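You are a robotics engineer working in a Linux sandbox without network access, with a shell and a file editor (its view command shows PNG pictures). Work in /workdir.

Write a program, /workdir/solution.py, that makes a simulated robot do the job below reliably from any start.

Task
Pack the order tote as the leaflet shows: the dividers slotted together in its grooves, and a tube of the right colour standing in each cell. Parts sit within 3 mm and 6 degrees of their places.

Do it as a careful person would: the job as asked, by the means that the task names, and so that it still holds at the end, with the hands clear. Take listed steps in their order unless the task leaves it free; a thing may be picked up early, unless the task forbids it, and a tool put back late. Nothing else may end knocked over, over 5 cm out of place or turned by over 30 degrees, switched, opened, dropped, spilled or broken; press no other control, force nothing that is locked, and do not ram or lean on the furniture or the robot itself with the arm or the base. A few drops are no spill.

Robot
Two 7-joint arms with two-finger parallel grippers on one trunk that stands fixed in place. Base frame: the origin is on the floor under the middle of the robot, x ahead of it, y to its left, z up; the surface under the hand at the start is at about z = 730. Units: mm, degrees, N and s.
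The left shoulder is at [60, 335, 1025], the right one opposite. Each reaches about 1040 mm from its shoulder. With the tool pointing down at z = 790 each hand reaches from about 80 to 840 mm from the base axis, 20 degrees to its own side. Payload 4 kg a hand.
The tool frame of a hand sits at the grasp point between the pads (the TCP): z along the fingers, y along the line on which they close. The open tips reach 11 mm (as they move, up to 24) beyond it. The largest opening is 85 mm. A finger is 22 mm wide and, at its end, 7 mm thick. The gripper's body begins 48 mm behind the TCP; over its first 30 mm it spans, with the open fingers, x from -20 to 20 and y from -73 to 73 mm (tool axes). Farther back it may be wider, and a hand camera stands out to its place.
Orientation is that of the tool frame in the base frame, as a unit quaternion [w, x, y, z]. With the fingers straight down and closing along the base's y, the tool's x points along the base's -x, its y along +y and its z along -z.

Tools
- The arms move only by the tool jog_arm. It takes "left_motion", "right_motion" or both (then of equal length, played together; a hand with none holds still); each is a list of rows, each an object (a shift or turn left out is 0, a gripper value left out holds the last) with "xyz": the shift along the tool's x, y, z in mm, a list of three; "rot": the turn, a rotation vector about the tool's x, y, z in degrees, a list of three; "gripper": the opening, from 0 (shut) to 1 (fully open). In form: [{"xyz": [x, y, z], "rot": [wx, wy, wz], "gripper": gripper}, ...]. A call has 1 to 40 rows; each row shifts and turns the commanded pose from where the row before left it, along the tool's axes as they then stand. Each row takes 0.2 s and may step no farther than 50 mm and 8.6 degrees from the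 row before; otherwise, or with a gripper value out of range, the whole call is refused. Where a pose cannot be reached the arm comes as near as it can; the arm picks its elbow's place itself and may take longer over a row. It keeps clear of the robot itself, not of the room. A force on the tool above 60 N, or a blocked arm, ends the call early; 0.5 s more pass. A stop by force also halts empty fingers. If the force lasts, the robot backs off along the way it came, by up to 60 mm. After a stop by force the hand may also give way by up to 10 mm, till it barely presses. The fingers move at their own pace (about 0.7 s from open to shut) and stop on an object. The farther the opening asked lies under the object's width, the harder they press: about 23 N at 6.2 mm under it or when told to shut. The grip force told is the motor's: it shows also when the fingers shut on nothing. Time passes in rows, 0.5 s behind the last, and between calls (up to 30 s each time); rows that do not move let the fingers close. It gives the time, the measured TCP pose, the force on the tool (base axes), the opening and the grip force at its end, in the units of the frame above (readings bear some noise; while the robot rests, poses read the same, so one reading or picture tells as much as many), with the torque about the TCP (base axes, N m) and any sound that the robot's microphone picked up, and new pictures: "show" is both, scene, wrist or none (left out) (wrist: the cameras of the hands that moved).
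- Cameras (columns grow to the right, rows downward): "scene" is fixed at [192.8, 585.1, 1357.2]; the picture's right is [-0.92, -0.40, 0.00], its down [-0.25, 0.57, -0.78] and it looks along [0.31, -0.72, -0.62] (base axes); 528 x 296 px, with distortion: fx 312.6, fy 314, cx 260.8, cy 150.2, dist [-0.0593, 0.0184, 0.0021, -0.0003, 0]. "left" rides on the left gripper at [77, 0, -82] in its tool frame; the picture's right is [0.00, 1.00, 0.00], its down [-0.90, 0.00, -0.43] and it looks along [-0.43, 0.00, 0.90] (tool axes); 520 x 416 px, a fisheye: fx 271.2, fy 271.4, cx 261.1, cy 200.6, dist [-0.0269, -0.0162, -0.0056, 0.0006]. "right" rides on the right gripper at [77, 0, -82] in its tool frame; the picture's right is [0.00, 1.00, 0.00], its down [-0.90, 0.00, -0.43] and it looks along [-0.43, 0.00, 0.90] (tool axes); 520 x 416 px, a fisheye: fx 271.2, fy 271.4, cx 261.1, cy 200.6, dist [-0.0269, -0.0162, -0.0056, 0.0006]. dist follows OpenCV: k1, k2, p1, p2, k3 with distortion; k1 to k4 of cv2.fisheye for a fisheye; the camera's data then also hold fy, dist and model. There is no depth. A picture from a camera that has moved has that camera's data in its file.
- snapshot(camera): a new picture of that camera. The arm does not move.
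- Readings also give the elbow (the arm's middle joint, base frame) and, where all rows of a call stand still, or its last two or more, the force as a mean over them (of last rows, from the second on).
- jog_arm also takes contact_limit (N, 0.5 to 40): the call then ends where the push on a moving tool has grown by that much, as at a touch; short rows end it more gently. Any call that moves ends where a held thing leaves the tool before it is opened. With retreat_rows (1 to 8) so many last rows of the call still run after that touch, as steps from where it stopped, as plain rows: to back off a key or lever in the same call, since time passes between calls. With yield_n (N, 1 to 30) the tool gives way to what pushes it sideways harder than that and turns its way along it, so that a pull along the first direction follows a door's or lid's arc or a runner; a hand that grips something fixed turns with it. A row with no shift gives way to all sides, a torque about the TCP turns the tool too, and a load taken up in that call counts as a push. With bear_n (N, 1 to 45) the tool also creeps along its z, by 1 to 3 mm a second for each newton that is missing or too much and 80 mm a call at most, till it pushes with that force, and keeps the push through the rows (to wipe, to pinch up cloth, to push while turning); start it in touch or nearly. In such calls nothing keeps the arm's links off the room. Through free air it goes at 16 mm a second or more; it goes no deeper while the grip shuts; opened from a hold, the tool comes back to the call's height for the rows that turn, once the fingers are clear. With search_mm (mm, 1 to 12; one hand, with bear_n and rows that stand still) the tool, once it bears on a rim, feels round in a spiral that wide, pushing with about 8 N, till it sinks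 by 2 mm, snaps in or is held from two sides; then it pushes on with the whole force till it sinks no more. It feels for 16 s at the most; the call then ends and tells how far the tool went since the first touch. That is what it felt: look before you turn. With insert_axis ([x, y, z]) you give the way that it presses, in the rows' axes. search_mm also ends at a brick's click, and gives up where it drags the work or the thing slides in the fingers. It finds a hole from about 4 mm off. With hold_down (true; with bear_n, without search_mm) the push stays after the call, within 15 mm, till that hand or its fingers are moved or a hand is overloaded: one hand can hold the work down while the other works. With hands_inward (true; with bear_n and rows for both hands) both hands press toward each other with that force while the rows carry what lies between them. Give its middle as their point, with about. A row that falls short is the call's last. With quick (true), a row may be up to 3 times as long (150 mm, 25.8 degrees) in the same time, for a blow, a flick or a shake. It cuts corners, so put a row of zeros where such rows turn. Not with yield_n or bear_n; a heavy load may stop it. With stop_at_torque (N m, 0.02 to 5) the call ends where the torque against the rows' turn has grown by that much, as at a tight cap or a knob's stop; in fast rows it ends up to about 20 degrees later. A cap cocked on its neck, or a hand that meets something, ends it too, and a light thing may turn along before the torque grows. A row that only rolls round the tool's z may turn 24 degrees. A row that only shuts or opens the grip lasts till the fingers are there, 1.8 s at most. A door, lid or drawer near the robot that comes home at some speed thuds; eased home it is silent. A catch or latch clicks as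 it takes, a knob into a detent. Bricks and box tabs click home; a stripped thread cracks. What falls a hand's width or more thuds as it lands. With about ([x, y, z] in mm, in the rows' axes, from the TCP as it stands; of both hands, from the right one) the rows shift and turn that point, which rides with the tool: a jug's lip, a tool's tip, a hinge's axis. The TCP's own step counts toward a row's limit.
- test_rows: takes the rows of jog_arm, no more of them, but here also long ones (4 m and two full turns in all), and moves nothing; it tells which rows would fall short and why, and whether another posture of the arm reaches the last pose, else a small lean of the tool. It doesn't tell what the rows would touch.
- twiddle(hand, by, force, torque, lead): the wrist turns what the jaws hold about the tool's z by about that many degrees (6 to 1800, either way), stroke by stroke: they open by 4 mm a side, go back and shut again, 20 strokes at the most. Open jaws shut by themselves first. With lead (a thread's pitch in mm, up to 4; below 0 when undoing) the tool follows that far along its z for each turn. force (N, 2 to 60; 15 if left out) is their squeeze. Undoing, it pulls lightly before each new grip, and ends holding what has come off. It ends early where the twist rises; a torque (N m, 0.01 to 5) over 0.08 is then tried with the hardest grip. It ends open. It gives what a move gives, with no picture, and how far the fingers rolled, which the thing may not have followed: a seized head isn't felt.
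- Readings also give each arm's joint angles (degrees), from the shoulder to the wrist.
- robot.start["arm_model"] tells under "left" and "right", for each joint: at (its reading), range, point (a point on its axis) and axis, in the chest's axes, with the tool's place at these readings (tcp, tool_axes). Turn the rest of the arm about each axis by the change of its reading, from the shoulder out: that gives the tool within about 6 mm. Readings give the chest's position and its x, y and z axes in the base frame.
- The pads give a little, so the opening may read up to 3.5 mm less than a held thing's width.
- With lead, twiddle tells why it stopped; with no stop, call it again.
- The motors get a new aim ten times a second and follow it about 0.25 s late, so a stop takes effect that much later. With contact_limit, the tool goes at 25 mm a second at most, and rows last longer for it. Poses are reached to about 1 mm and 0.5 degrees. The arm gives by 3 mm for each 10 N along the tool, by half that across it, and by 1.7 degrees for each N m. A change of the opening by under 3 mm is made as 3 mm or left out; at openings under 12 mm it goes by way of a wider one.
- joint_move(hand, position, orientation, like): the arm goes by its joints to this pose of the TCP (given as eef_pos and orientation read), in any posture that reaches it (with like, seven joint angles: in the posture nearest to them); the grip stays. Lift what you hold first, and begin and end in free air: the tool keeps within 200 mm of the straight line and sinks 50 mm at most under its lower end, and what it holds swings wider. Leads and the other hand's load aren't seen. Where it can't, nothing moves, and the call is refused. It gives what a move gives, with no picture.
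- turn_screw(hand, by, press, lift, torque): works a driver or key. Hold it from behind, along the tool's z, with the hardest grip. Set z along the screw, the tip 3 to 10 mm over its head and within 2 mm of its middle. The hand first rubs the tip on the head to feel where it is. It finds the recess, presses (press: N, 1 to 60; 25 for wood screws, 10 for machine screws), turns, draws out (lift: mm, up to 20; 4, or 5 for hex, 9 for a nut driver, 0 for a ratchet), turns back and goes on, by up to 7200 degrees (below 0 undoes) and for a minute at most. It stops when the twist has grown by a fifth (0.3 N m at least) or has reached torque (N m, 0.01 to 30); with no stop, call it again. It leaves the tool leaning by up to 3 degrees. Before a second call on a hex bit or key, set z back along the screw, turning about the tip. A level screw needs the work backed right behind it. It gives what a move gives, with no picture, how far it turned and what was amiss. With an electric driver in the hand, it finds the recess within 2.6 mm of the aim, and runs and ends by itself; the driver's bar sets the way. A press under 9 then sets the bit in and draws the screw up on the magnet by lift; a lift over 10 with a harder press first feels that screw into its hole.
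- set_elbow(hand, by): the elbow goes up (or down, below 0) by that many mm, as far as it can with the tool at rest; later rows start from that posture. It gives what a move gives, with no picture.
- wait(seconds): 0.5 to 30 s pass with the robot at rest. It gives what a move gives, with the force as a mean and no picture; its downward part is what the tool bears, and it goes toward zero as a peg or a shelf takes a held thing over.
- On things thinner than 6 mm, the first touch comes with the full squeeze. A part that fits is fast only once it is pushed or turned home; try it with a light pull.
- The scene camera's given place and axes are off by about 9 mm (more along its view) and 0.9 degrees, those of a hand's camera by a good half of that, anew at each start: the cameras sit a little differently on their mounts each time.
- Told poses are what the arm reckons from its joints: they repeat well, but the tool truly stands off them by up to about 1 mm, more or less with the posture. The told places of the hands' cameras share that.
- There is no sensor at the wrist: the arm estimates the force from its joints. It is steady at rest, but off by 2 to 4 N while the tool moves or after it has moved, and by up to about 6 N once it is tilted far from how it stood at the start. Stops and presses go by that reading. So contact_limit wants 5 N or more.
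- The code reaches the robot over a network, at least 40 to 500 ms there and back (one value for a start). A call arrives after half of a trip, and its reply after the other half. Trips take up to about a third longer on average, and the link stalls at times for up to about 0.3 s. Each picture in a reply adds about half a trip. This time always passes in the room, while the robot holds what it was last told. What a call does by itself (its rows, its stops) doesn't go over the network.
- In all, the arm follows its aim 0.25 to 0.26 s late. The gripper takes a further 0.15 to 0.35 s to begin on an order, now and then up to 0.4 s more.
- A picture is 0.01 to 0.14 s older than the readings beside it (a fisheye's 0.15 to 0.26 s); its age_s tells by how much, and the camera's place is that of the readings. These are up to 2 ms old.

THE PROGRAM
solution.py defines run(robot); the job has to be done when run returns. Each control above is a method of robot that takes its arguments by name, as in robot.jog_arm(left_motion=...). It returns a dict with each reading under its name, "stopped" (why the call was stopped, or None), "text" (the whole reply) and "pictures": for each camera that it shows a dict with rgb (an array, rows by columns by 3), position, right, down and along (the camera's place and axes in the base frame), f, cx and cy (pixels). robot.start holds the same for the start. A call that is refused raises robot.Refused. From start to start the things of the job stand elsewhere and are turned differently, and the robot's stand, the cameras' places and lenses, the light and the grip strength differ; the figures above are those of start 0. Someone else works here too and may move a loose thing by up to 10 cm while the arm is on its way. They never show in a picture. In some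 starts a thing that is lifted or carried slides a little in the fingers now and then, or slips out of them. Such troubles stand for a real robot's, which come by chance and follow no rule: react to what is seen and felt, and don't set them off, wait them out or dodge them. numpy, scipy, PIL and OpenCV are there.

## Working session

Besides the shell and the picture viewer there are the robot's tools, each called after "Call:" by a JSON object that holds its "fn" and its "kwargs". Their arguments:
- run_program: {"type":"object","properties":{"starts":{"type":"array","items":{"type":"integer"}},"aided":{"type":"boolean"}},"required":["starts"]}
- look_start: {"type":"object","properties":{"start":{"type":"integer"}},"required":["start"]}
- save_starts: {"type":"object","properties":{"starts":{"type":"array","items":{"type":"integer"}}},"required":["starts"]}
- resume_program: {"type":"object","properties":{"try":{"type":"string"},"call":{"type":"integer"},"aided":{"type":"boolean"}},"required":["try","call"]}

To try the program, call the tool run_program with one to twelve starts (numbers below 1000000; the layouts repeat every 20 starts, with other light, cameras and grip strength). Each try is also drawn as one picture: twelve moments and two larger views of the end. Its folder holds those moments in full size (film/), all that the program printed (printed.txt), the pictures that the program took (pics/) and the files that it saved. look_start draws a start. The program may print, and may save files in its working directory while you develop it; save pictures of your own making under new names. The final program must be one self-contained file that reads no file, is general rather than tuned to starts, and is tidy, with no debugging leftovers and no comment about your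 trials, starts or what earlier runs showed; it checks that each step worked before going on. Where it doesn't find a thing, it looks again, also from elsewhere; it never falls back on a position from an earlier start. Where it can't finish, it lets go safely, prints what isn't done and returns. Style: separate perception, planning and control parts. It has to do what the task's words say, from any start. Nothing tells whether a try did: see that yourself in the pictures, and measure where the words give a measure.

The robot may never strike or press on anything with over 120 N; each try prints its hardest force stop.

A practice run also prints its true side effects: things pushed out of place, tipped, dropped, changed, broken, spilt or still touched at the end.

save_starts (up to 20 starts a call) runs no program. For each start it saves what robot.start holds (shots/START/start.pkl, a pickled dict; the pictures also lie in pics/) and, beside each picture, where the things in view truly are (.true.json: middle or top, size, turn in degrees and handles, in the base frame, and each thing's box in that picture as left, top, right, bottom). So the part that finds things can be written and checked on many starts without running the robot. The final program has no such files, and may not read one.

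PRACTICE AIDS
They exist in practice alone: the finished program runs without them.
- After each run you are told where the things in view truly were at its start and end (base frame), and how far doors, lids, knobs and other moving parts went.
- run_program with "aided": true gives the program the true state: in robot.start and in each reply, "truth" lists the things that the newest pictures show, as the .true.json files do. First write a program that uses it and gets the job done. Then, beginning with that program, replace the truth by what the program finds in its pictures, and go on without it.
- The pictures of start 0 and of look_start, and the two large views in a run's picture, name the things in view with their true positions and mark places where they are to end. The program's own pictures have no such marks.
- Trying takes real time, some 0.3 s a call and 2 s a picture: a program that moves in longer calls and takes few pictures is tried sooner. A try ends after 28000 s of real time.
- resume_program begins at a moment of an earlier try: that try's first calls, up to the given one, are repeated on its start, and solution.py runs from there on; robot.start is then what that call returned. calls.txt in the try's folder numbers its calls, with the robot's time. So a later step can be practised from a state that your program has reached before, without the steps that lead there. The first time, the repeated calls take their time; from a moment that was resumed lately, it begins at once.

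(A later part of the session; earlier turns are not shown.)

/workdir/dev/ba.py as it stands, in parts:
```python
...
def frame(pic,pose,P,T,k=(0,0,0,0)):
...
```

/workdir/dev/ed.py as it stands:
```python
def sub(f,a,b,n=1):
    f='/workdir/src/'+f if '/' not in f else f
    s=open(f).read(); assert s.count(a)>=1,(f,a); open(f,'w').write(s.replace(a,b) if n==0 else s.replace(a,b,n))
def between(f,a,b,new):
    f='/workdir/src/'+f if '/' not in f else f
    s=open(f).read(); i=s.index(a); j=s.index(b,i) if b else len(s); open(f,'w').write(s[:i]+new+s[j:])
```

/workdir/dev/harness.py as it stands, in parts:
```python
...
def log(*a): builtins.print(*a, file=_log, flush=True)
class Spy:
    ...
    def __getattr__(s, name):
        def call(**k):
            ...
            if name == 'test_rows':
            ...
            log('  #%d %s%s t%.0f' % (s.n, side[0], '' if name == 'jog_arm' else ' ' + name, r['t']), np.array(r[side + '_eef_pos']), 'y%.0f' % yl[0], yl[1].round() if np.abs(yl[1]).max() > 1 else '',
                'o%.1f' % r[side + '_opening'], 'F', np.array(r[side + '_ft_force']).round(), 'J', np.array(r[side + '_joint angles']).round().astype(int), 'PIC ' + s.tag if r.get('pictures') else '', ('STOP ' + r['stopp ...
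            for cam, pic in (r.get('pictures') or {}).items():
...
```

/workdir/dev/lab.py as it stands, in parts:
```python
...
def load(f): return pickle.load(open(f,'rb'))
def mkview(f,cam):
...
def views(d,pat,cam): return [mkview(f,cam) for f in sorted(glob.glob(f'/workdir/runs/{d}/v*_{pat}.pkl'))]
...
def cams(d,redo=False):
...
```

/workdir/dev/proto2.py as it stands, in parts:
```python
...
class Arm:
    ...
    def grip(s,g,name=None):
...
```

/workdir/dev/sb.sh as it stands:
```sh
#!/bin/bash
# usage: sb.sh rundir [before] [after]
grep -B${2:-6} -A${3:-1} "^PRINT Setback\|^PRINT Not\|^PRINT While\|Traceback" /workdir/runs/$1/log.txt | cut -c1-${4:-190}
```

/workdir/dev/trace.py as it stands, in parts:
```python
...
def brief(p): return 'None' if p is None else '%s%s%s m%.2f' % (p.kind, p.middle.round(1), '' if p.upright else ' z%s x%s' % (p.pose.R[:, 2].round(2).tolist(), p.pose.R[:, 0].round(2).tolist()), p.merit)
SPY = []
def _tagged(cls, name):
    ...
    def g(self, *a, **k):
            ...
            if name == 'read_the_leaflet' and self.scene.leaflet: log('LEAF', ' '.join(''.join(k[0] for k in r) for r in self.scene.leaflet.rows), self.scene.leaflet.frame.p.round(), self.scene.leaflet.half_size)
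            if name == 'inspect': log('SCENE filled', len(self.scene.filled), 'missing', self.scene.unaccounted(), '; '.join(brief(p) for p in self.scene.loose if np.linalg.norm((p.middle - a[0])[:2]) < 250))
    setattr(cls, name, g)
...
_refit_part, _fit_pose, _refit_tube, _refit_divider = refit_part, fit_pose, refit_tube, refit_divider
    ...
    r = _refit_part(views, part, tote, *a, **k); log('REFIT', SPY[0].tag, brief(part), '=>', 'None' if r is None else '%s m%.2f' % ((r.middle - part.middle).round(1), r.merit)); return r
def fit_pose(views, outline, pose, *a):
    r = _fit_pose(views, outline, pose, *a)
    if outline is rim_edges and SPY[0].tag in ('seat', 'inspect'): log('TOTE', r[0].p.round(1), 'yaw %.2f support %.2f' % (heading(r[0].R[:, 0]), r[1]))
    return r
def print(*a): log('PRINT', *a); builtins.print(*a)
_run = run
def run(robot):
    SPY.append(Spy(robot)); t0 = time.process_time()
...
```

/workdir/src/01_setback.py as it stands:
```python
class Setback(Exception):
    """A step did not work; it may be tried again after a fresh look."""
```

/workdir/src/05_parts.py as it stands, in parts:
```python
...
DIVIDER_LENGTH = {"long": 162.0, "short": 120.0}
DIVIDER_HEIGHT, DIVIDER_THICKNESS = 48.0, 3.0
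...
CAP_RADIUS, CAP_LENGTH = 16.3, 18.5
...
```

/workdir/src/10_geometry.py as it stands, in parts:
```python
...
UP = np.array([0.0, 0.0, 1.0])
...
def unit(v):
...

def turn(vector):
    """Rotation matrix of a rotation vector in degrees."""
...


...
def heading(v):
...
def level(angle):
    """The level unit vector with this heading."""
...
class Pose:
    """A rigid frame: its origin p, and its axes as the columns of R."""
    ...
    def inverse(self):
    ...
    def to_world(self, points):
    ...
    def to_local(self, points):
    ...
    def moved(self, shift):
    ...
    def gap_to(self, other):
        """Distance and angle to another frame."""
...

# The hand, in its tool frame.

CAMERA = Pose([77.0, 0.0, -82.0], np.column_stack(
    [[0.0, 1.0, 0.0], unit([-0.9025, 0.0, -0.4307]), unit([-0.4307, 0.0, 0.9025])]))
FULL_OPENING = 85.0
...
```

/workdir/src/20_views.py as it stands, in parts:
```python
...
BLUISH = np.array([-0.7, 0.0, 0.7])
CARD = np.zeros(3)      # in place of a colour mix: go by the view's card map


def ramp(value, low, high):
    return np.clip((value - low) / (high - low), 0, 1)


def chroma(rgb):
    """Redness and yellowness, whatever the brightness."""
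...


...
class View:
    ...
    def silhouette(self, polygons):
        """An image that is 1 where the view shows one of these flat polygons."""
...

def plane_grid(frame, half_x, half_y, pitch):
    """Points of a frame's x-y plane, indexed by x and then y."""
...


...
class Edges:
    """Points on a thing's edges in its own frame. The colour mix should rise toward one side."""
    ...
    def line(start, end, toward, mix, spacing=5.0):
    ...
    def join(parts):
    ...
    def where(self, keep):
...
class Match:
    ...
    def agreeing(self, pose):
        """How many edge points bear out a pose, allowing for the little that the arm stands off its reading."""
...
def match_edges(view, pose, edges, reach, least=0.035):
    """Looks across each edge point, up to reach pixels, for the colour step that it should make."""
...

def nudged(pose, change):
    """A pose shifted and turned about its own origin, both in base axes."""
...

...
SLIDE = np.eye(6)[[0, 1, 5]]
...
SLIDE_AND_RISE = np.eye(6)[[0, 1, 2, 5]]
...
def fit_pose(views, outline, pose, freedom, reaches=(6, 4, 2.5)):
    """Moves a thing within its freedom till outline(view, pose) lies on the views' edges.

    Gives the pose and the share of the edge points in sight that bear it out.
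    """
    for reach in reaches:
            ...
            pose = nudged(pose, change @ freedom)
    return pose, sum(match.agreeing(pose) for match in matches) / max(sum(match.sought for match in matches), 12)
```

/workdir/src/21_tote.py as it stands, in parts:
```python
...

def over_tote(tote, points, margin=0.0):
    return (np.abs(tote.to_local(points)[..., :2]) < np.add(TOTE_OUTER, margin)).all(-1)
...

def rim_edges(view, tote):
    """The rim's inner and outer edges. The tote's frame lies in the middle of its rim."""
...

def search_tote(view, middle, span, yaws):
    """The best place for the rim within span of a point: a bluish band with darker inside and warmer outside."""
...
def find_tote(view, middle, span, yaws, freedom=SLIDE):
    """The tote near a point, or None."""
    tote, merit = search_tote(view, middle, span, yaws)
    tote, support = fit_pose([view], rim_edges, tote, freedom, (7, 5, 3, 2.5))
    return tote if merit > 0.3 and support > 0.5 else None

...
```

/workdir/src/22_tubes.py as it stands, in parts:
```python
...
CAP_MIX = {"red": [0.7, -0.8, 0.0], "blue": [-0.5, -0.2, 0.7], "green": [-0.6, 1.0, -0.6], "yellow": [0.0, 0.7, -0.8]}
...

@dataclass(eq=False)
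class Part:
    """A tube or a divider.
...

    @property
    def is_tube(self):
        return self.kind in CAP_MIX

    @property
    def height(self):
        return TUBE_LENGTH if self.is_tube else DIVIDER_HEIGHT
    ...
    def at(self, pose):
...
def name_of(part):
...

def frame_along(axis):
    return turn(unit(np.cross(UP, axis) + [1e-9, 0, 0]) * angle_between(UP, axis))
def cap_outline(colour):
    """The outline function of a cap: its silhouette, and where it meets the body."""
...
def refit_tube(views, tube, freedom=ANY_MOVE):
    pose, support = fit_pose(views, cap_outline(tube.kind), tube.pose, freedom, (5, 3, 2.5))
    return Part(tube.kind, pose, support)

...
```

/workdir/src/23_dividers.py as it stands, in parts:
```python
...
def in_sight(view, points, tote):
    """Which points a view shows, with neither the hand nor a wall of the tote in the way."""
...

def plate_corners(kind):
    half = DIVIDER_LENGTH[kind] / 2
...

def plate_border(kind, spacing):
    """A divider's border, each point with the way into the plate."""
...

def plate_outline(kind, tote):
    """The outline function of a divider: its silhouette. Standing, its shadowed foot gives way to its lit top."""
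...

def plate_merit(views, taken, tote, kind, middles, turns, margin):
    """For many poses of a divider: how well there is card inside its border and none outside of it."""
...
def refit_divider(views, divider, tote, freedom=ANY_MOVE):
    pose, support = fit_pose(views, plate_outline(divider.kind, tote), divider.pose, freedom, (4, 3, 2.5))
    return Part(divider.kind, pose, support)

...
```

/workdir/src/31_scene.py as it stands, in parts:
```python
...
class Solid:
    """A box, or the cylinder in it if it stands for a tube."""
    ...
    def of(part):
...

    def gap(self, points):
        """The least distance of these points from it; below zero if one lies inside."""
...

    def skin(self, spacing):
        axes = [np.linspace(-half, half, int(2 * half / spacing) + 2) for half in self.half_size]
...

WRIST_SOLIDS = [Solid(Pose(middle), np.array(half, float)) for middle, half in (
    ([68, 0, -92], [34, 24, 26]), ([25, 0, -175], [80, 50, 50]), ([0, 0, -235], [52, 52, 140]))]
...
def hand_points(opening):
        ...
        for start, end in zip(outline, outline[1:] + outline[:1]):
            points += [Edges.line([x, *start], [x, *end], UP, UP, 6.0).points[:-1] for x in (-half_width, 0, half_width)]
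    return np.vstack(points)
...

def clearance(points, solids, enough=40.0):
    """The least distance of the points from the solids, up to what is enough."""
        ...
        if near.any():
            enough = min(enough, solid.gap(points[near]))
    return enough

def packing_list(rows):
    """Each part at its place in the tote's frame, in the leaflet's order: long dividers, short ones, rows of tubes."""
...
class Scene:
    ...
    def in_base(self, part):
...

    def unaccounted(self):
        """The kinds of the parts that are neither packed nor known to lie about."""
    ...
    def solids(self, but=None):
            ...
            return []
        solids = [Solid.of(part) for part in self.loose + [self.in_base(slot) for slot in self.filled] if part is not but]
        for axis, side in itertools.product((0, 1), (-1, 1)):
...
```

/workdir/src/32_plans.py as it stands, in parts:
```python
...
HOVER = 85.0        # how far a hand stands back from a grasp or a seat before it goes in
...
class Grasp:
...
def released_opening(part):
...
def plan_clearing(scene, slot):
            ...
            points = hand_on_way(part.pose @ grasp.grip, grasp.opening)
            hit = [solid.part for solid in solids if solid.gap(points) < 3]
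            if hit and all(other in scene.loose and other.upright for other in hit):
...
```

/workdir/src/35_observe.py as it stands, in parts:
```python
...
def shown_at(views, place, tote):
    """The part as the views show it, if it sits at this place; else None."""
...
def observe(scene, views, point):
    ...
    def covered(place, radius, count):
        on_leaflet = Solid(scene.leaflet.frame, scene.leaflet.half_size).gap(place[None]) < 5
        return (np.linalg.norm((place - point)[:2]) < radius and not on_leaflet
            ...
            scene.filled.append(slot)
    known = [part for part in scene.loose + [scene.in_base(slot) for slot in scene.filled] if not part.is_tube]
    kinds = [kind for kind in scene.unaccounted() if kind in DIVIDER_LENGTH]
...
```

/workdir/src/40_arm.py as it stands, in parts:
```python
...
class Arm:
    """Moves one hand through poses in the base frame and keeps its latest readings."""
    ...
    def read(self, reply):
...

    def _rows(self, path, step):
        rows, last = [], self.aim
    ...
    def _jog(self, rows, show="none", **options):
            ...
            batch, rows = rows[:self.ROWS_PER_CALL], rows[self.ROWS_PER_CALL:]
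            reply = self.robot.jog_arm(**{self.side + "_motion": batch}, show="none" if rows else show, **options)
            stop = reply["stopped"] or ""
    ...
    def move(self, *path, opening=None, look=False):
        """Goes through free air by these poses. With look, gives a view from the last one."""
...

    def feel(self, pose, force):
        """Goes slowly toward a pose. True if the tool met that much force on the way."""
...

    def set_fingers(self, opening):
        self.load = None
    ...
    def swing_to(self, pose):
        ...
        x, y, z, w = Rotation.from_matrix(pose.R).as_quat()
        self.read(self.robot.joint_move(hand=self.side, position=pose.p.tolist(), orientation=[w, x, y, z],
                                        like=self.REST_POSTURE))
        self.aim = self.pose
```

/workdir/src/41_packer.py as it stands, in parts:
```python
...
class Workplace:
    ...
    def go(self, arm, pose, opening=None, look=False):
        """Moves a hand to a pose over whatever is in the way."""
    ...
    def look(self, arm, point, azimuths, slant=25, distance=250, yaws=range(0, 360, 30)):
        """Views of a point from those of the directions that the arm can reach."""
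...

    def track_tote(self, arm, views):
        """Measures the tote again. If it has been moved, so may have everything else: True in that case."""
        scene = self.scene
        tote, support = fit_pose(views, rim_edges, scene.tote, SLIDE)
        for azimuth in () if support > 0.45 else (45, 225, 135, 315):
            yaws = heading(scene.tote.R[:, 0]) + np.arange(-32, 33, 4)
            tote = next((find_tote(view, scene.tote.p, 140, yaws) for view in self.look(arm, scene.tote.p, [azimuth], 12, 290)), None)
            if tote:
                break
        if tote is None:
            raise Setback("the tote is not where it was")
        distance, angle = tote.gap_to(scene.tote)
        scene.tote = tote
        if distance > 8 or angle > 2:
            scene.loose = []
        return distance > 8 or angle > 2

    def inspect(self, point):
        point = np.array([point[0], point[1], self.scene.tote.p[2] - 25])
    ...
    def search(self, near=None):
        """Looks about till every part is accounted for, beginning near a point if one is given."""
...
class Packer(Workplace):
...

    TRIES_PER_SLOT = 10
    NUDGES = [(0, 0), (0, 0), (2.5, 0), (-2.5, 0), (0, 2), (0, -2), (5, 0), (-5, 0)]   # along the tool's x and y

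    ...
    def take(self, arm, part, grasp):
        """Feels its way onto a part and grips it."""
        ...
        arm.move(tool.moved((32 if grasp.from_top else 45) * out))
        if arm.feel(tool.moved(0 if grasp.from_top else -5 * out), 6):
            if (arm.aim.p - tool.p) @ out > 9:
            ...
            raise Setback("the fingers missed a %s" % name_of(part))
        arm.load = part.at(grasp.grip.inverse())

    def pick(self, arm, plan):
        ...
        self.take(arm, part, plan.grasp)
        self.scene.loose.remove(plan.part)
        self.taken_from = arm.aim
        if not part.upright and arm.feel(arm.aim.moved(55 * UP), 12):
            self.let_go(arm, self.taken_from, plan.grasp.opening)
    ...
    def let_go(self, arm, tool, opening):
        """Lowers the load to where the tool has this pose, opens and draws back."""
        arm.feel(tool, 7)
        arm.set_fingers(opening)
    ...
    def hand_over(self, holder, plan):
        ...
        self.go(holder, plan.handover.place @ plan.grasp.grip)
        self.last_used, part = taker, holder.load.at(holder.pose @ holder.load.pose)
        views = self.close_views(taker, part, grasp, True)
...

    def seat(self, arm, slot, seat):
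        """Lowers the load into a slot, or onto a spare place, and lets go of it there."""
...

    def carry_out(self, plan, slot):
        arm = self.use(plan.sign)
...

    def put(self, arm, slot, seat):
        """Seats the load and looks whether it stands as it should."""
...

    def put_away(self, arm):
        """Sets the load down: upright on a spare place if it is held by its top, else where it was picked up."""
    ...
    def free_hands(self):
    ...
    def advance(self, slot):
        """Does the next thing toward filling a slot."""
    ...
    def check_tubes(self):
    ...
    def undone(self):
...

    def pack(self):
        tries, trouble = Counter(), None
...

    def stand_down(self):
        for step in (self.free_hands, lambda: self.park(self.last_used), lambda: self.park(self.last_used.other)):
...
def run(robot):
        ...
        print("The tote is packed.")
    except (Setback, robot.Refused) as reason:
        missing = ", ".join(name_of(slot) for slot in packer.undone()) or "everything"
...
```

View /workdir/viz/a.png

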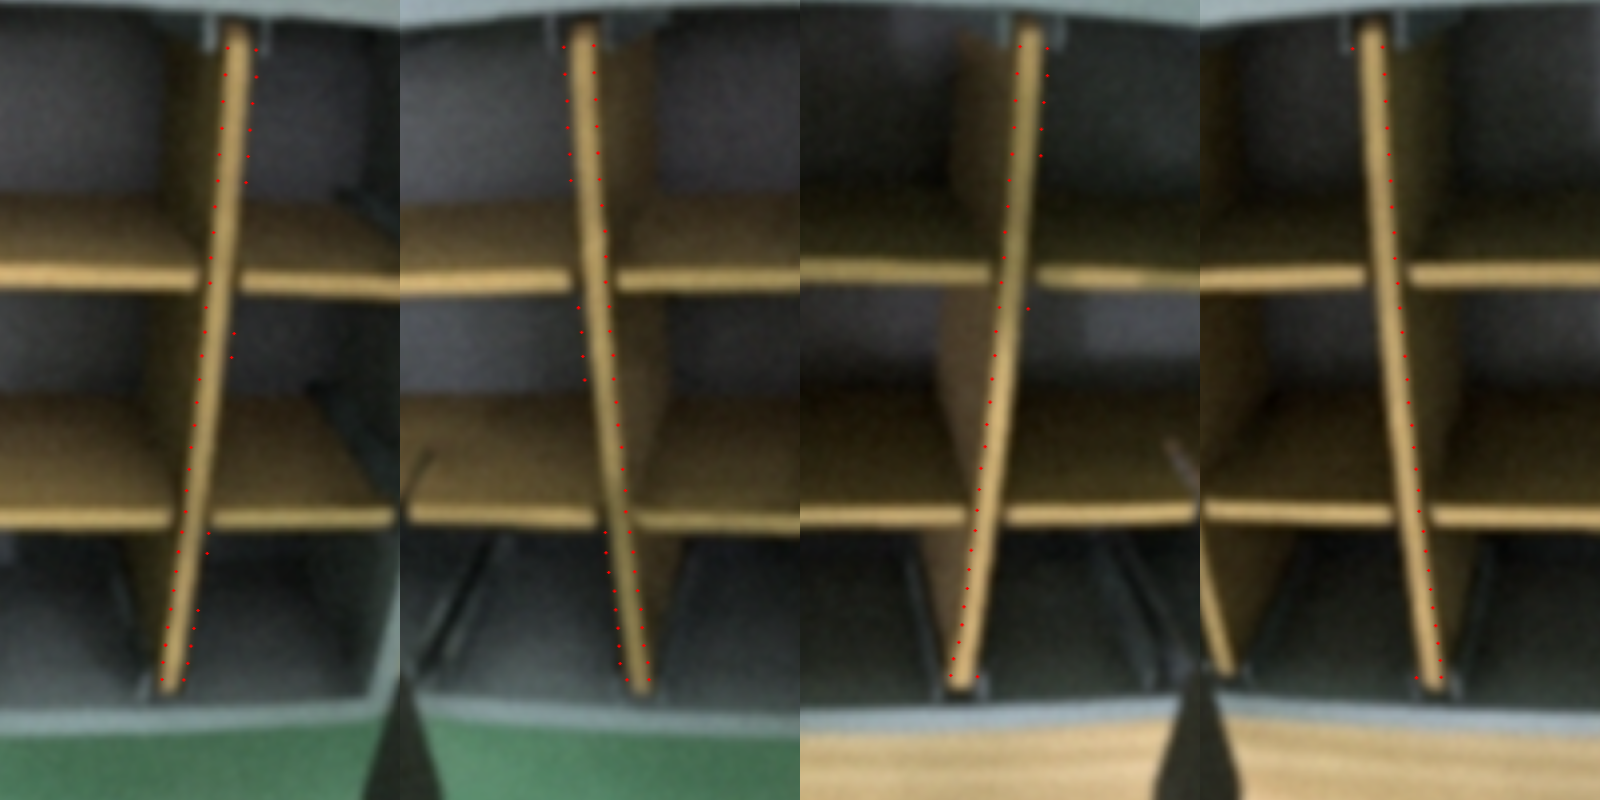

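```bash
cd /workdir && python3 - <<'E'
exec(open('/workdir/dev/ed.py').read())
between('23_dividers.py','def plate_outline(','def plate_merit(','''def top_strip(kind):
    """Both edges of a divider's lit top, which is all that shows well of it inside the tote."""
    end = np.array([DIVIDER_LENGTH[kind] / 2 - 5, 0, 0])
    sides = np.array([[0, -1, 0], [0, 1, 0]]) * DIVIDER_THICKNESS / 2
    return Edges.join(Edges.line(side - end, side + end, unit(-side), LIT_CARD, 4.0) for side in sides)


def plate_outline(kind, tote):
    """The outline function of a divider: its silhouette. Standing, its shadowed foot gives way to its lit top."""
    border, strip = plate_border(kind, 4.0), top_strip(kind)

    def outline(view, pose):
        eye = pose.to_local(view.pose.p)
        across = unit(np.cross(border.tangents, border.points - eye))
        depth = (across * border.toward).sum(1)
        across *= np.where(depth < 0, -1, 1)[:, None]
        faces = np.sign(across) * [0, DIVIDER_THICKNESS / 2, 0]
        edges = Edges(border.points - faces, border.tangents, across, border.mix)
        edges = edges.where((np.abs(depth) > 0.12) | (border.toward[:, 0] == 0))
        if pose.R[2, 2] > 0.998 and over_tote(tote, pose.p):
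            edges = strip
        elif pose.R[2, 2] > 0.998:
            edges = Edges.join([edges.where(edges.points[:, 2] > 10 - DIVIDER_HEIGHT),
                                strip.where(strip.points[:, 1] * eye[1] > 0)])
        return edges.where(in_sight(view, pose.to_world(edges.points), tote))

    return outline


''')
sub('20_views.py','CARD = np.zeros(3) ','LIT_CARD = np.array([0.6, 0.35, 0.05])\nCARD = np.zeros(3) ')
E
cat > dev/t_a.py <<'E'
exec(open('/workdir/dev/lab.py').read())
for s in (101,102,103,104,105,106,108,118,119):
  d=f'012_start{s}'; C=cams(d); T=C['r'].tote
  vs=views(d,'r_put',C['r']); sl=packing_list([['red']*4]*3); o=[]
  for k in range(5):
    part=sl[k].at(T@sl[k].pose); q=vs[2*k:2*k+2]
    Tk,_=fit_pose(q,rim_edges,T,SLIDE_AND_RISE); part=sl[k].at(Tk@sl[k].pose)
    fr=np.vstack([SLIDE_AND_RISE,np.r_[0,0,0,part.pose.R[:,1]]])
    r=refit_divider(q,part,T,fr); l=part.pose.to_local(r.pose.p); o.append('%.1f %.1f m%.2f'%(l[1],l[2],r.merit))
    if k==2: o.append('(empty %.2f)'%refit_divider(q,sl[3].at(T@sl[3].pose),T,fr).merit)
  print(s,' | '.join(o))
# tube error against readings
rows=[]
for f in sorted(glob.glob('runs/012_*/log.txt')):
    L=open(f).read().split('\n'); P=lambda l:np.array(re.search(r'\[([^\]]*)\]',l)[1].split(),float)
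    for i,l in enumerate(L):
        m=re.match(r'REFIT put (red|blue|green|yellow)\[(.*?)\].*=> \[(.*)\]',l)
        if m and L[i-2].startswith('  #') and L[i-2].split()[1]=='l':
            tgt=np.array(m[2].split(),float); err=np.array(m[3].split(),float); rel=P(L[i-2])-tgt
            j=max(k for k in range(i) if L[k].startswith('REFIT pick')); mm=re.match(r'REFIT pick \w+\[(.*?)\].*=> \[(.*)\]',L[j])
            pk=np.array(mm[1].split(),float)+np.array(mm[2].split(),float)-P(L[j+4]); y0=float(re.search(r' y(\S+)',L[j+4])[1]); y1=float(re.search(r' y(\S+)',L[i-2])[1])
            inh=pk[:2]@level(y0)[:2]; e=err@turn(y1*UP); r=rel@turn(y1*UP)
            rows.append([e[0],e[1],r[0],r[1],inh])
A=np.array(rows); print(len(A),A.mean(0),A.std(0)); print(np.corrcoef(A.T)); print('resid',(A[:,0]-A[:,2]-A[:,4]).std(),(A[:,1]-A[:,3]).std())
E
python3 dev/t_a.py
```

```text
101 0.1 0.9 m0.93 | 0.2 0.5 m0.94 | 0.1 1.2 m1.00 | (empty 0.26) | -0.3 0.3 m1.00 | -0.1 1.0 m1.00
102 0.4 0.2 m0.95 | 0.5 0.2 m0.95 | 0.1 0.9 m1.00 | (empty 0.01) | 0.1 0.9 m1.00 | 0.1 0.0 m1.00
103 0.5 0.6 m0.93 | 0.5 -1.6 m0.96 | 0.3 1.0 m0.99 | (empty 0.03) | 0.6 -0.6 m1.00 | 0.5 0.8 m1.00
104 0.2 0.5 m0.90 | 0.3 0.4 m0.95 | 0.3 0.3 m1.00 | (empty 0.04) | 0.2 0.7 m0.98 | -0.3 -0.5 m1.00
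105 0.4 -0.0 m0.94 | 0.2 -0.5 m0.97 | 0.3 0.5 m1.00 | (empty 0.18) | -0.3 -0.6 m1.00 | -0.2 -0.2 m1.00
106 0.4 0.2 m0.94 | 0.2 -0.1 m0.96 | -0.5 0.8 m1.00 | (empty 0.17) | 0.3 0.7 m1.00 | 0.4 0.3 m1.00
108 0.2 0.2 m0.93 | 0.3 -0.3 m0.95 | 0.2 0.2 m1.00 | (empty 0.25) | -0.1 0.8 m1.00 | 0.3 1.7 m1.00
118 -0.1 0.1 m0.93 | -0.1 -0.5 m0.95 | 0.3 0.1 m1.00 | (empty 0.26) | 0.1 0.9 m1.00 | 0.1 0.9 m1.00
119 0.3 -0.3 m0.92 | 0.1 -0.2 m0.96 | -0.4 0.2 m0.99 | (empty 0.19) | -0.1 1.2 m1.00 | -0.3 -0.1 m1.00
118 [ 0.26  0.25  0.05  0.02 -0.01] [0.88 0.66 0.47 0.48 0.39]
[[ 1.    0.11  0.71  0.04  0.55]
 [ 0.11  1.   -0.04  0.75  0.13]
 [ 0.71 -0.04  1.   -0.08  0.19]
 [ 0.04  0.75 -0.08  1.    0.09]
 [ 0.55  0.13  0.19  0.09  1.  ]]
resid 0.5054604762305444 0.4371495468056546
```

```bash
cd /workdir && cp -r src dev/src_012 && python3 - <<'E'
exec(open('/workdir/dev/ed.py').read())
import os
def cut(f,a,b):
    f='/workdir/src/'+f; s=open(f).read(); i=s.index(a); j=s.index(b,i) if b else len(s); open(f,'w').write(s[:i]+s[j:]); return s[i:j]
part=cut('22_tubes.py','@dataclass(eq=False)','def frame_along')
corners=cut('23_dividers.py','def plate_corners','def plate_border')
overt=cut('21_tote.py','def over_tote','def rim_edges')
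hand=cut('10_geometry.py','# The hand, in its tool frame.',None)
ramp_=cut('20_views.py','def ramp(','def chroma')
grid=cut('20_views.py','def plane_grid(','@dataclass\nclass Edges')
nudged=cut('20_views.py','def nudged(','SHIFT = ')
open('src/10_geometry.py','a').write(nudged+grid)
sub('10_geometry.py','def turn(vector)',ramp_+'def turn(vector)')
scene=open('src/31_scene.py').read(); os.remove('src/31_scene.py')
scene=scene[scene.index('@dataclass\nclass Solid'):]
solid=scene[:scene.index('WRIST_SOLIDS =')]; handsol=scene[scene.index('WRIST_SOLIDS ='):scene.index('def clearance')]
clear=scene[scene.index('def clearance'):scene.index('def packing_list')]; rest=scene[scene.index('def packing_list'):]
bar='# '+'-'*94+'\n'
def head(t): return bar+'# '+t+'\n'+bar+'\n'
part=part.replace('self.kind in CAP_MIX','self.kind not in DIVIDER_LENGTH')
solid=solid.replace(solid[solid.index('    def gap('):solid.index('    def skin(')],'''    def gaps(self, points):
        """The distances of these points from it; below zero for those inside."""
        x, y, z = np.abs(np.moveaxis(self.frame.to_local(points), -1, 0))
        if self.part and self.part.is_tube:
            x, y = np.hypot(x, y), 0 * y
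        beyond = np.array([x - self.half_size[0], y - self.half_size[1], z - self.half_size[2]])
        return np.sqrt((np.maximum(beyond, 0) ** 2).sum(0)) + np.minimum(beyond.max(0), 0)

''')
clear=clear.replace('solid.gap(points[near])','solid.gaps(points[near]).min()')
handsol=handsol.replace('''            points += [Edges.line([x, *start], [x, *end], UP, UP, 6.0).points[:-1] for x in (-half_width, 0, half_width)]''','''            count = max(1, int(math.dist(start, end) / 6))
            points += [np.linspace([x, *start], [x, *end], count, endpoint=False) for x in (-half_width, 0, half_width)]''')
open('src/12_model.py','w').write(head('The model: parts, and the room that things take')+'\n'+part+corners+overt+solid+clear
  +head('The model: the hand, in its tool frame')+hand.replace('# The hand, in its tool frame.\n\n','')+handsol
  +head('The model: the scene')+'\n'+rest)
os.rename('src/35_observe.py','src/25_observe.py')
sub('25_observe.py','.gap(place[None]) < 5','.gaps(place) < 5')
sub('32_plans.py','solid.gap(points) < 3','solid.gaps(points).min() < 3')
sub('21_tote.py','def search_tote(','''def refit_tote(views, tote, parts):
    """The tote as the views show it close to this pose, past any of these parts that hide its rim; or None."""
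    def outline(view, pose):
        edges = rim_edges(view, pose)
        sight_lines = np.linspace(pose.to_world(edges.points), view.pose.p, 50)[:35]
        hidden = np.zeros(len(edges.points), bool)
        for part in parts:
            hidden |= Solid.of(part).gaps(sight_lines).min(0) < 1.5
        return edges.where(~hidden)

    tote, support = fit_pose(views, outline, tote, SLIDE)
    return tote if support > 0.68 else None


def search_tote(''')
E
cat > dev/t_a.py <<'E'
exec(open('/workdir/dev/lab.py').read())
_f=fit_pose; R=[]
def fit_pose(*a):
    r=_f(*a); R.append(r[1]); return r
for s in (101,102,103,104,105,106,108,118,119):
  d=f'012_start{s}'; C=cams(d); T=C['r'].tote; sl=packing_list([['red']*4]*3); o=[]; o2=[]; mv=[]
  fs=sorted(glob.glob(f'runs/{d}/v*_seat.pkl')); fs=[f for f in fs if load(f)['open']>1]
  t0=time.time()
  for k,f in enumerate(fs):
    v=mkview(f,C[os.path.basename(f)[5]]); parts=[p.at(T@p.pose) for p in sl[:k] if p.is_tube]+[sl[k].at(T@sl[k].pose.moved((sl[k].height+14)*UP))]
    t=refit_tote([v],T,parts); o.append(R[-1])
    if k%4==0:
      for sh in ([0,9,0],[9,0,0],[0,40,0]): t=refit_tote([v],T.moved(sh),parts); mv.append(R[-1] if t is None or t.gap_to(T)[0]>2 else 0)
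  print(s,np.array(o),'moved max %.2f'%max(mv))
E
python3 dev/t_a.py
```

```text
Traceback (most recent call last):
  File "/workdir/dev/t_a.py", line 10, in <module>
    v=mkview(f,C[os.path.basename(f)[5]]); parts=[p.at(T@p.pose) for p in sl[:k] if p.is_tube]+[sl[k].at(T@sl[k].pose.moved((sl[k].height+14)*UP))]
                                                                                                ~~^^^
IndexError: list index out of range
```

```bash
cd /workdir && sed -i "s/fs=\[f for f in fs if load(f)\['open'\]>1\]/fs=[f for f in fs if load(f)['open']>1][:17]/" dev/t_a.py && python3 dev/t_a.py; grep -c "PIC seat" runs/012_*/log.txt | tr '\n' ' '
```

```text
101 [0.99 1.   0.96 1.   1.   1.   0.99 0.99 0.98 0.98 0.99 0.99 0.98 0.96 0.87 0.8  0.77] moved max 0.78
102 [0.99 0.99 0.98 1.   1.   1.   0.98 0.99 0.98 0.97 0.95 0.96 0.99 0.94 0.9  0.84 0.81] moved max 0.83
103 [1.   1.   0.97 1.   1.   1.   0.98 0.99 0.98 0.91 1.   1.   1.   0.93 0.89 0.8  0.74] moved max 0.73
104 [1.   1.   0.92 1.   0.99 1.   1.   0.98 0.94 0.98 1.   0.98 0.99 0.94 0.92 0.81 0.7 ] moved max 0.75
105 [1.   1.   0.96 0.98 1.   0.99 1.   1.   1.   0.99 1.   0.99 1.   0.95 0.91 0.76 0.67] moved max 0.81
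106 [1.   1.   0.93 1.   1.   1.   1.   0.99 0.98 0.98 0.99 0.99 1.   0.96 0.92 0.9  0.82] moved max 0.74
108 [1.   1.   1.   1.   0.99 1.   1.   0.99 0.96 0.99 0.98 0.97 1.   0.95 0.97 0.86 0.88] moved max 0.76
118 [1.   1.   0.99 0.98 1.   1.   0.98 0.99 1.   0.93 0.94 0.9  0.93 0.93 0.77 0.9  0.84] moved max 0.71
119 [0.98 1.   0.97 1.   1.   1.   1.   0.99 0.99 0.98 0.99 0.97 1.   0.96 0.93 0.75 0.79] moved max 0.80
runs/012_start101/log.txt:19 runs/012_start102/log.txt:17 runs/012_start103/log.txt:17 runs/012_start104/log.txt:18 runs/012_start105/log.txt:18 runs/012_start106/log.txt:17 runs/012_start107/log.txt:19 runs/012_start108/log.txt:17 runs/012_start118/log.txt:19 runs/012_start119/log.txt:18 
```

```bash
cd /workdir && python3 - <<'E'
exec(open('/workdir/dev/ed.py').read())
between('21_tote.py','def refit_tote(','def search_tote(','''def refit_tote(views, tote, parts):
    """The tote as the views show it close to this pose, past any of these parts that hide its rim; or None."""
    def outline(view, pose):
        edges = rim_edges(view, pose)
        sight_lines = np.linspace(pose.to_world(edges.points), view.pose.p, 50)[:35]
        hidden = np.zeros(len(edges.points), bool)
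        for part in parts:
            hidden |= Solid.of(part).gaps(sight_lines).min(0) < 1.5
        return edges.where(~hidden)

    tote, _ = fit_pose(views, outline, tote, SLIDE)
    rims = [outline(view, tote) for view in views]
    for axis in (0, 1):
        sides = [match_edges(view, tote, rim.where(rim.toward[:, axis] != 0), 2.5) for view, rim in zip(views, rims)]
        if support(sides, tote) < 0.45:
            return None
    return tote


''')
sub('20_views.py','''    return pose, sum(match.agreeing(pose) for match in matches) / max(sum(match.sought for match in matches), 12)''','''    return pose, support(matches, pose)''')
sub('20_views.py','''def fit_pose(''','''def support(matches, pose):
    """The share of the edge points in sight that bear out a pose."""
    return sum(match.agreeing(pose) for match in matches) / max(sum(match.sought for match in matches), 12)


def fit_pose(''')
sub('20_views.py','''    """Moves a thing within its freedom till outline(view, pose) lies on the views' edges.

    Gives the pose and the share of the edge points in sight that bear it out.
    """''','''    """Moves a thing within its freedom till outline(view, pose) lies on the views' edges. Gives pose and support."""''')
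sub('21_tote.py','''    tote, support = fit_pose([view], rim_edges, tote, freedom, (7, 5, 3, 2.5))
    return tote if merit > 0.3 and support > 0.5 else None''','''    tote, share = fit_pose([view], rim_edges, tote, freedom, (7, 5, 3, 2.5))
    return tote if merit > 0.3 and share > 0.5 else None''')
sub('22_tubes.py','''    pose, support = fit_pose(views, cap_outline(tube.kind), tube.pose, freedom, (5, 3, 2.5))
    return Part(tube.kind, pose, support)''','''    return Part(tube.kind, *fit_pose(views, cap_outline(tube.kind), tube.pose, freedom, (5, 3, 2.5)))''')
sub('23_dividers.py','''    pose, support = fit_pose(views, plate_outline(divider.kind, tote), divider.pose, freedom, (4, 3, 2.5))
    return Part(divider.kind, pose, support)''','''    return Part(divider.kind, *fit_pose(views, plate_outline(divider.kind, tote), divider.pose, freedom, (4, 3, 2.5)))''')
E
grep -n "support" src/24_leaflet.py
python3 - <<'E'
s=open('/workdir/dev/t_a.py').read()
s=s.replace("""_f=fit_pose; R=[]
def fit_pose(*a):
    r=_f(*a); R.append(r[1]); return r""","""_f=support; R=[]
def support(*a):
    r=_f(*a); R.append(r); return r""").replace("o.append(R[-1])","o.append(min(R[-2:]))").replace("mv.append(R[-1] if","mv.append(min(R[-2:]) if")
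open('/workdir/dev/t_a.py','w').write(s)
E
python3 dev/t_a.py
```

```text
101 [0.99 1.   0.87 1.   1.   1.   0.98 0.99 0.96 0.97 0.99 0.97 0.98 0.95 0.76 0.69 0.69] moved max 0.31
102 [1.   0.98 0.93 1.   1.   1.   0.95 0.99 0.98 0.95 0.92 0.94 0.98 0.93 0.88 0.83 0.76] moved max 0.55
103 [1.   1.   0.9  1.   1.   1.   0.94 0.99 0.98 0.88 1.   1.   1.   0.9  0.81 0.68 0.66] moved max 0.47
104 [1.   1.   0.8  1.   1.   1.   1.   0.97 0.91 0.96 1.   0.97 0.98 0.94 0.85 0.74 0.64] moved max 0.40
105 [1.   1.   0.89 0.94 1.   0.99 1.   1.   1.   0.98 1.   0.98 1.   0.94 0.84 0.67 0.59] moved max 0.60
106 [1.   1.   0.81 1.   1.   1.   1.   0.98 0.97 0.98 0.99 0.97 1.   0.95 0.85 0.88 0.77] moved max 0.36
108 [1.   1.   1.   0.95 0.99 1.   1.   0.99 0.94 0.98 0.97 0.94 1.   0.94 0.94 0.84 0.85] moved max 0.37
118 [1.   1.   1.   0.97 1.   1.   0.95 0.99 1.   0.9  0.91 0.89 0.93 0.83 0.69 0.86 0.79] moved max 0.43
119 [0.96 1.   0.9  1.   1.   1.   1.   0.99 0.99 0.97 0.99 0.94 1.   0.95 0.88 0.68 0.75] moved max 0.73
```

```bash
cd /workdir; tail -n 4 runs/012_start107/calls.txt | cut -c1-300
```

```text
258 639.2 s jog_arm
259 641.7 s jog_arm
260 644.2 s jog_arm
261 649.3 s jog_arm
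```

```bash
cd /workdir && python3 - <<'E'
exec(open('/workdir/dev/ed.py').read())
between('41_packer.py','    def track_tote(','    def inspect(','''    def track_tote(self, arm, views):
        """Measures the tote again. If it has been moved, so may have everything else: True in that case."""
        scene, before = self.scene, self.scene.tote
        tote = refit_tote(views, before, scene.parts() + ([arm.carried()] if arm.load else []))
        for azimuth in (45, 225, 135, 315):
            for view in [] if tote else self.look(arm, before.p, [azimuth], 12, 290):
                tote = find_tote(view, before.p, 140, heading(before.R[:, 0]) + np.arange(-32, 33, 4))
        if tote is None:
            raise Setback("the tote is not where it was")
        distance, angle = tote.gap_to(before)
        scene.tote = tote
        if distance > 8 or angle > 2:
            scene.loose = []
        return distance > 8 or angle > 2

''')
sub('12_model.py','''    def unaccounted(self):''','''    def parts(self):
        return self.loose + [self.in_base(slot) for slot in self.filled]

    def unaccounted(self):''')
sub('12_model.py','''for part in self.loose + [self.in_base(slot) for slot in self.filled] if part is not but]''','''for part in self.parts() if part is not but]''')
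sub('25_observe.py','''for part in scene.loose + [scene.in_base(slot) for slot in scene.filled] if not''','''for part in scene.parts() if not''')
sub('40_arm.py','''    def _rows(''','''    def carried(self):
        """The load, in the base frame."""
        return self.load.at(self.pose @ self.load.pose)

    def _call(self, control, **arguments):
        try:
            return getattr(self.robot, control)(**arguments)
        except self.robot.Refused as refusal:
            raise Setback("the robot refused: %s" % refusal) from refusal

    def _rows(''')
sub('40_arm.py','''reply = self.robot.jog_arm(**{self.side + "_motion": batch}, show="none" if rows else show, **options)''','''reply = self._call("jog_arm", **{self.side + "_motion": batch}, show="none" if rows else show, **options)''')
sub('40_arm.py','''self.read(self.robot.joint_move(hand=self.side, position=pose.p.tolist(), orientation=[w, x, y, z],
                                        like=self.REST_POSTURE))''','''self.read(self._call("joint_move", hand=self.side, position=pose.p.tolist(), orientation=[w, x, y, z],
                             like=self.REST_POSTURE))''')
between('40_arm.py','    def feel(','    def set_fingers','''    def feel(self, *path, force):
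        """Goes slowly by these poses. True if the tool met that much force on the way, and stopped there."""
        start, end = (self.aim, *path)[-2:]
        touched = bool(self._jog(self._rows(path, 5.0), contact_limit=force)["stopped"])
        if touched:
            way = unit(end.p - start.p)
            self.aim = Pose(start.p + way * ((self.pose.p - start.p) @ way), end.R)
        return touched

''')
sub('41_packer.py','''-5 * out), 6):''','''-5 * out), force=6):''')
sub('41_packer.py','''55 * UP), 12):''','''55 * UP), force=12):''')
sub('41_packer.py','''arm.feel(tool, 7)''','''arm.feel(tool, force=7)''')
sub('41_packer.py','''        arm.load = part.at(grasp.grip.inverse())
''','''        meant = grasp.grip.inverse()
        arm.load = part.at(meant.moved([(arm.pose.to_local(part.pose.p) - meant.p)[0], 0, 0]))   # the pads centre it along y
''')
sub('41_packer.py','''holder.load.at(holder.pose @ holder.load.pose)''','''holder.carried()''')
between('41_packer.py','    def seat(','    def carry_out','''    def lower(self, arm, tool, foot):
        """Lowers the load till it stands, and steers its foot to a point by the readings. False if it sticks higher up."""
        if not arm.feel(tool.moved(12 * UP), force=7):
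            tool = tool.moved((foot - arm.carried().foot) * [1, 1, 0])
            arm.feel(tool.moved(8 * UP), tool.moved(-6 * UP), force=7)
        return arm.aim.p[2] - tool.p[2] < 13

    def seat(self, arm, slot, seat, bias):
        """Brings the load into a slot, or onto a spare place, and lets go of it there."""
        above = (slot.height + 14) * UP
        for _ in range(3):
            view = self.go(arm, (self.scene.tote @ seat).moved(above), look=True)
            if slot not in self.scene.slots or not self.track_tote(arm, [view]):
                break
        tool, place = self.scene.tote @ seat, self.scene.in_base(slot)
        for x, y in self.NUDGES:
            shift = bias + tool.R @ [x, y, 0] * [1, 1, 0]
            self.go(arm, tool.moved(shift + above))
            if self.lower(arm, tool.moved(shift), place.foot + shift):
                arm.set_fingers(released_opening(slot))
                return
            arm.move(tool.moved(shift + above))
        raise Setback("a %s does not go into its place" % name_of(slot))

''')
between('41_packer.py','    def put(','    def put_away','''    def look_back(self, arm, slot):
        """Draws back from a part that was just set down, and gives it as it is seen to stand."""
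        hover = arm.aim.moved(HOVER * UP)
        if slot.is_tube:
            views = [arm.move(hover, look=True)]
        else:
            arm.move(hover)
            views = [arm.move(hover.moved(aside * hover.R[:, 1]), opening=FULL_OPENING, look=True) for aside in (-40, 40)]
        if slot in self.scene.slots:
            hiding = self.scene.parts() + [self.scene.in_base(slot)]
            self.scene.tote = refit_tote(views, self.scene.tote, hiding) or self.scene.tote
        seen = shown_at(views, self.scene.in_base(slot), self.scene.tote)
        if seen is None:
            raise Setback("a %s does not stand where it was put" % name_of(slot))
        return seen

    def put(self, arm, slot, seat):
        """Seats the load and checks it. A tube that stands off the middle of its cell is set in once more."""
        self.seat(arm, slot, seat, np.zeros(3))
        seen = self.look_back(arm, slot)
        if slot not in self.scene.slots:
            self.scene.loose.append(seen.at(self.scene.in_base(slot).pose if not slot.is_tube else seen.pose))
            return
        for _ in range(2):
            error = seen.pose.p - self.scene.in_base(slot).pose.p
            if slot.is_tube and np.linalg.norm(error) > self.CELL_TOLERANCE:
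                self.take(arm, seen, Grasp(slot.pose.inverse() @ seat, 2 * CAP_RADIUS, released_opening(slot), True))
                self.seat(arm, slot, seat, -0.6 * error)
                seen = self.look_back(arm, slot)
        self.scene.filled.append(slot)

''')
sub('41_packer.py','''    NUDGES =''','''    CELL_TOLERANCE = 1.9
    NUDGES =''')
sub('41_packer.py','''        self.scene.loose.remove(plan.part)
        self.taken_from = arm.aim
''','''        self.scene.loose.remove(plan.part)
''')
sub('41_packer.py','''        meant = grasp.grip.inverse()
''','''        meant, self.taken_from = grasp.grip.inverse(), arm.aim
''')
sub('12_model.py','''    @property
    def tilt(''','''    @property
    def foot(self):
        return self.pose.to_world([0, 0, -self.height])

    @property
    def tilt(''')
between('41_packer.py','    def pack(','    def stand_down','''    def recover(self, point):
        """Takes a fresh look after a setback near a point."""
        self.free_hands()
        self.inspect(self.scene.tote.p)
        if not over_tote(self.scene.tote, point):
            self.inspect(point)
        self.search(point)

    def pack(self):
        setbacks, trouble = Counter(), None
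        while self.undone() or trouble is not None:
            try:
                if trouble is not None:
                    self.recover(trouble)
                    trouble = None
                    continue
                self.advance(self.undone()[0])
                if not self.undone():
                    self.check_tubes()
            except Setback as setback:
                print("Setback: %s." % setback)
                trouble = self.last_used.pose.p
                setbacks[len(self.undone())] += 1
                if setbacks[len(self.undone())] > self.SETBACKS_PER_SLOT:
                    raise

''')
sub('41_packer.py','TRIES_PER_SLOT = 10','SETBACKS_PER_SLOT = 8')
sub('41_packer.py','except (Setback, robot.Refused) as reason','except Setback as reason')
sub('/workdir/dev/trace.py',"def fit_pose(views, outline, pose, *a):\n    r = _fit_pose(views, outline, pose, *a)\n    if outline is rim_edges and SPY[0].tag in ('seat', 'inspect'): log('TOTE', r[0].p.round(1), 'yaw %.2f support %.2f' % (heading(r[0].R[:, 0]), r[1]))\n    return r","_refit_tote = refit_tote\ndef refit_tote(*a):\n    r = _refit_tote(*a)\n    if r is None or r.gap_to(a[1])[0] > 2.5: log('TOTE', SPY[0].tag, r and r.p.round(1))\n    return r")
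sub('/workdir/dev/harness.py',"'J', np.array(r[side + '_joint angles']).round().astype(int),","'J', np.array(r[side + '_joint angles']).round().astype(int), 'E', np.array(r[side + '_elbow']).round().astype(int),")
E
cat > dev/drops.py <<'E'
# deliberately lets go of loads while carrying them, to practise the recoveries (dev only)
import random
RNG = random.Random(); DROP = dict(tube=0.45, divider=0.0); DROPPED = Counter()
_jog0 = Arm._jog
def _jog(self, rows, show="none", **options):
    if self.load and SPY[0].tag == 'seat' and show == 'wrist' and not options:
        key = len(self.scene.filled); DROPPED[key] += 1
        if DROPPED[key] == 1 and RNG.random() < DROP['tube' if self.load.is_tube else 'divider']:
            k = RNG.randint(1, max(1, len(rows) - 4)); load, self.load = self.load, None
            rows = [dict(r) for r in rows[:k + 3]]; rows[k]['gripper'] = (self.opening + 14) / 85
            _jog0(self, rows); _jog0(self, [{'gripper': 0.0}]); self.aim = self.pose
            log('DROP', name_of(load), 'row', k, self.pose.p.round())
            raise Setback('(test) dropped a ' + name_of(load))
    return _jog0(self, rows, show, **options)
Arm._jog = _jog
E
cat >> dev/trace.py <<'E'
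def truth_line():
    out = []
    for t in SPY[0].truth:
        c = t.get('centre'); tube = 'tube' in t['name']
        if c is not None and (t.get('tilt', 0) > 3 or min(abs(c[2] - z) for z in ((777, 768, 781) if tube else (763, 767))) > 1.5): out.append('%s%s t%.0f y%.0f' % (t['name'].split()[0], np.round(c, 1), t.get('tilt', 0), t.get('yaw', 0)))
    return '; '.join(out)
_observe = observe
def observe(scene, views, point):
    _observe(scene, views, point)
    log('ODD', '; '.join(brief(p) for p in scene.loose if not p.upright or p.merit < 0.6), '|| TRUE', truth_line())
E
python3 - <<'E'
s=open('/workdir/dev/trace.py').read()
s=s.replace(", '; '.join(brief(p) for p in self.scene.loose if np.linalg.norm((p.middle - a[0])[:2]) < 250))",", 'loose', len(self.scene.loose))")
s=s.replace("def print(*a): log('PRINT', *a); builtins.print(*a)","def print(*a):\n    log('PRINT', *a)\n    if 'Setback' not in a[0]: builtins.print(str(a[0])[:100])")
open('/workdir/dev/trace.py','w').write(s)
E
echo "DROP.update(tube=0.5, divider=0.0)" > dev/cfg.py; dev/build.sh dev/trace.py dev/drops.py dev/cfg.py; python3 dev/t_plan.py 9 | cut -c1-200
```

```text
2014 solution.py
9 1s l:R-90>-90 l:R-90>-90 s:R-90>0 s:R90>180 s:R90>180 g:L45>30 b:L75>60 r:L75>60 r:L60>60 b:L45>30 b:L75>45 r:L75>45 y:L60>45 g:NONE r:L180>-45 HO[ 420. -130.  960.] y:L75>45 y:L75>45
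```

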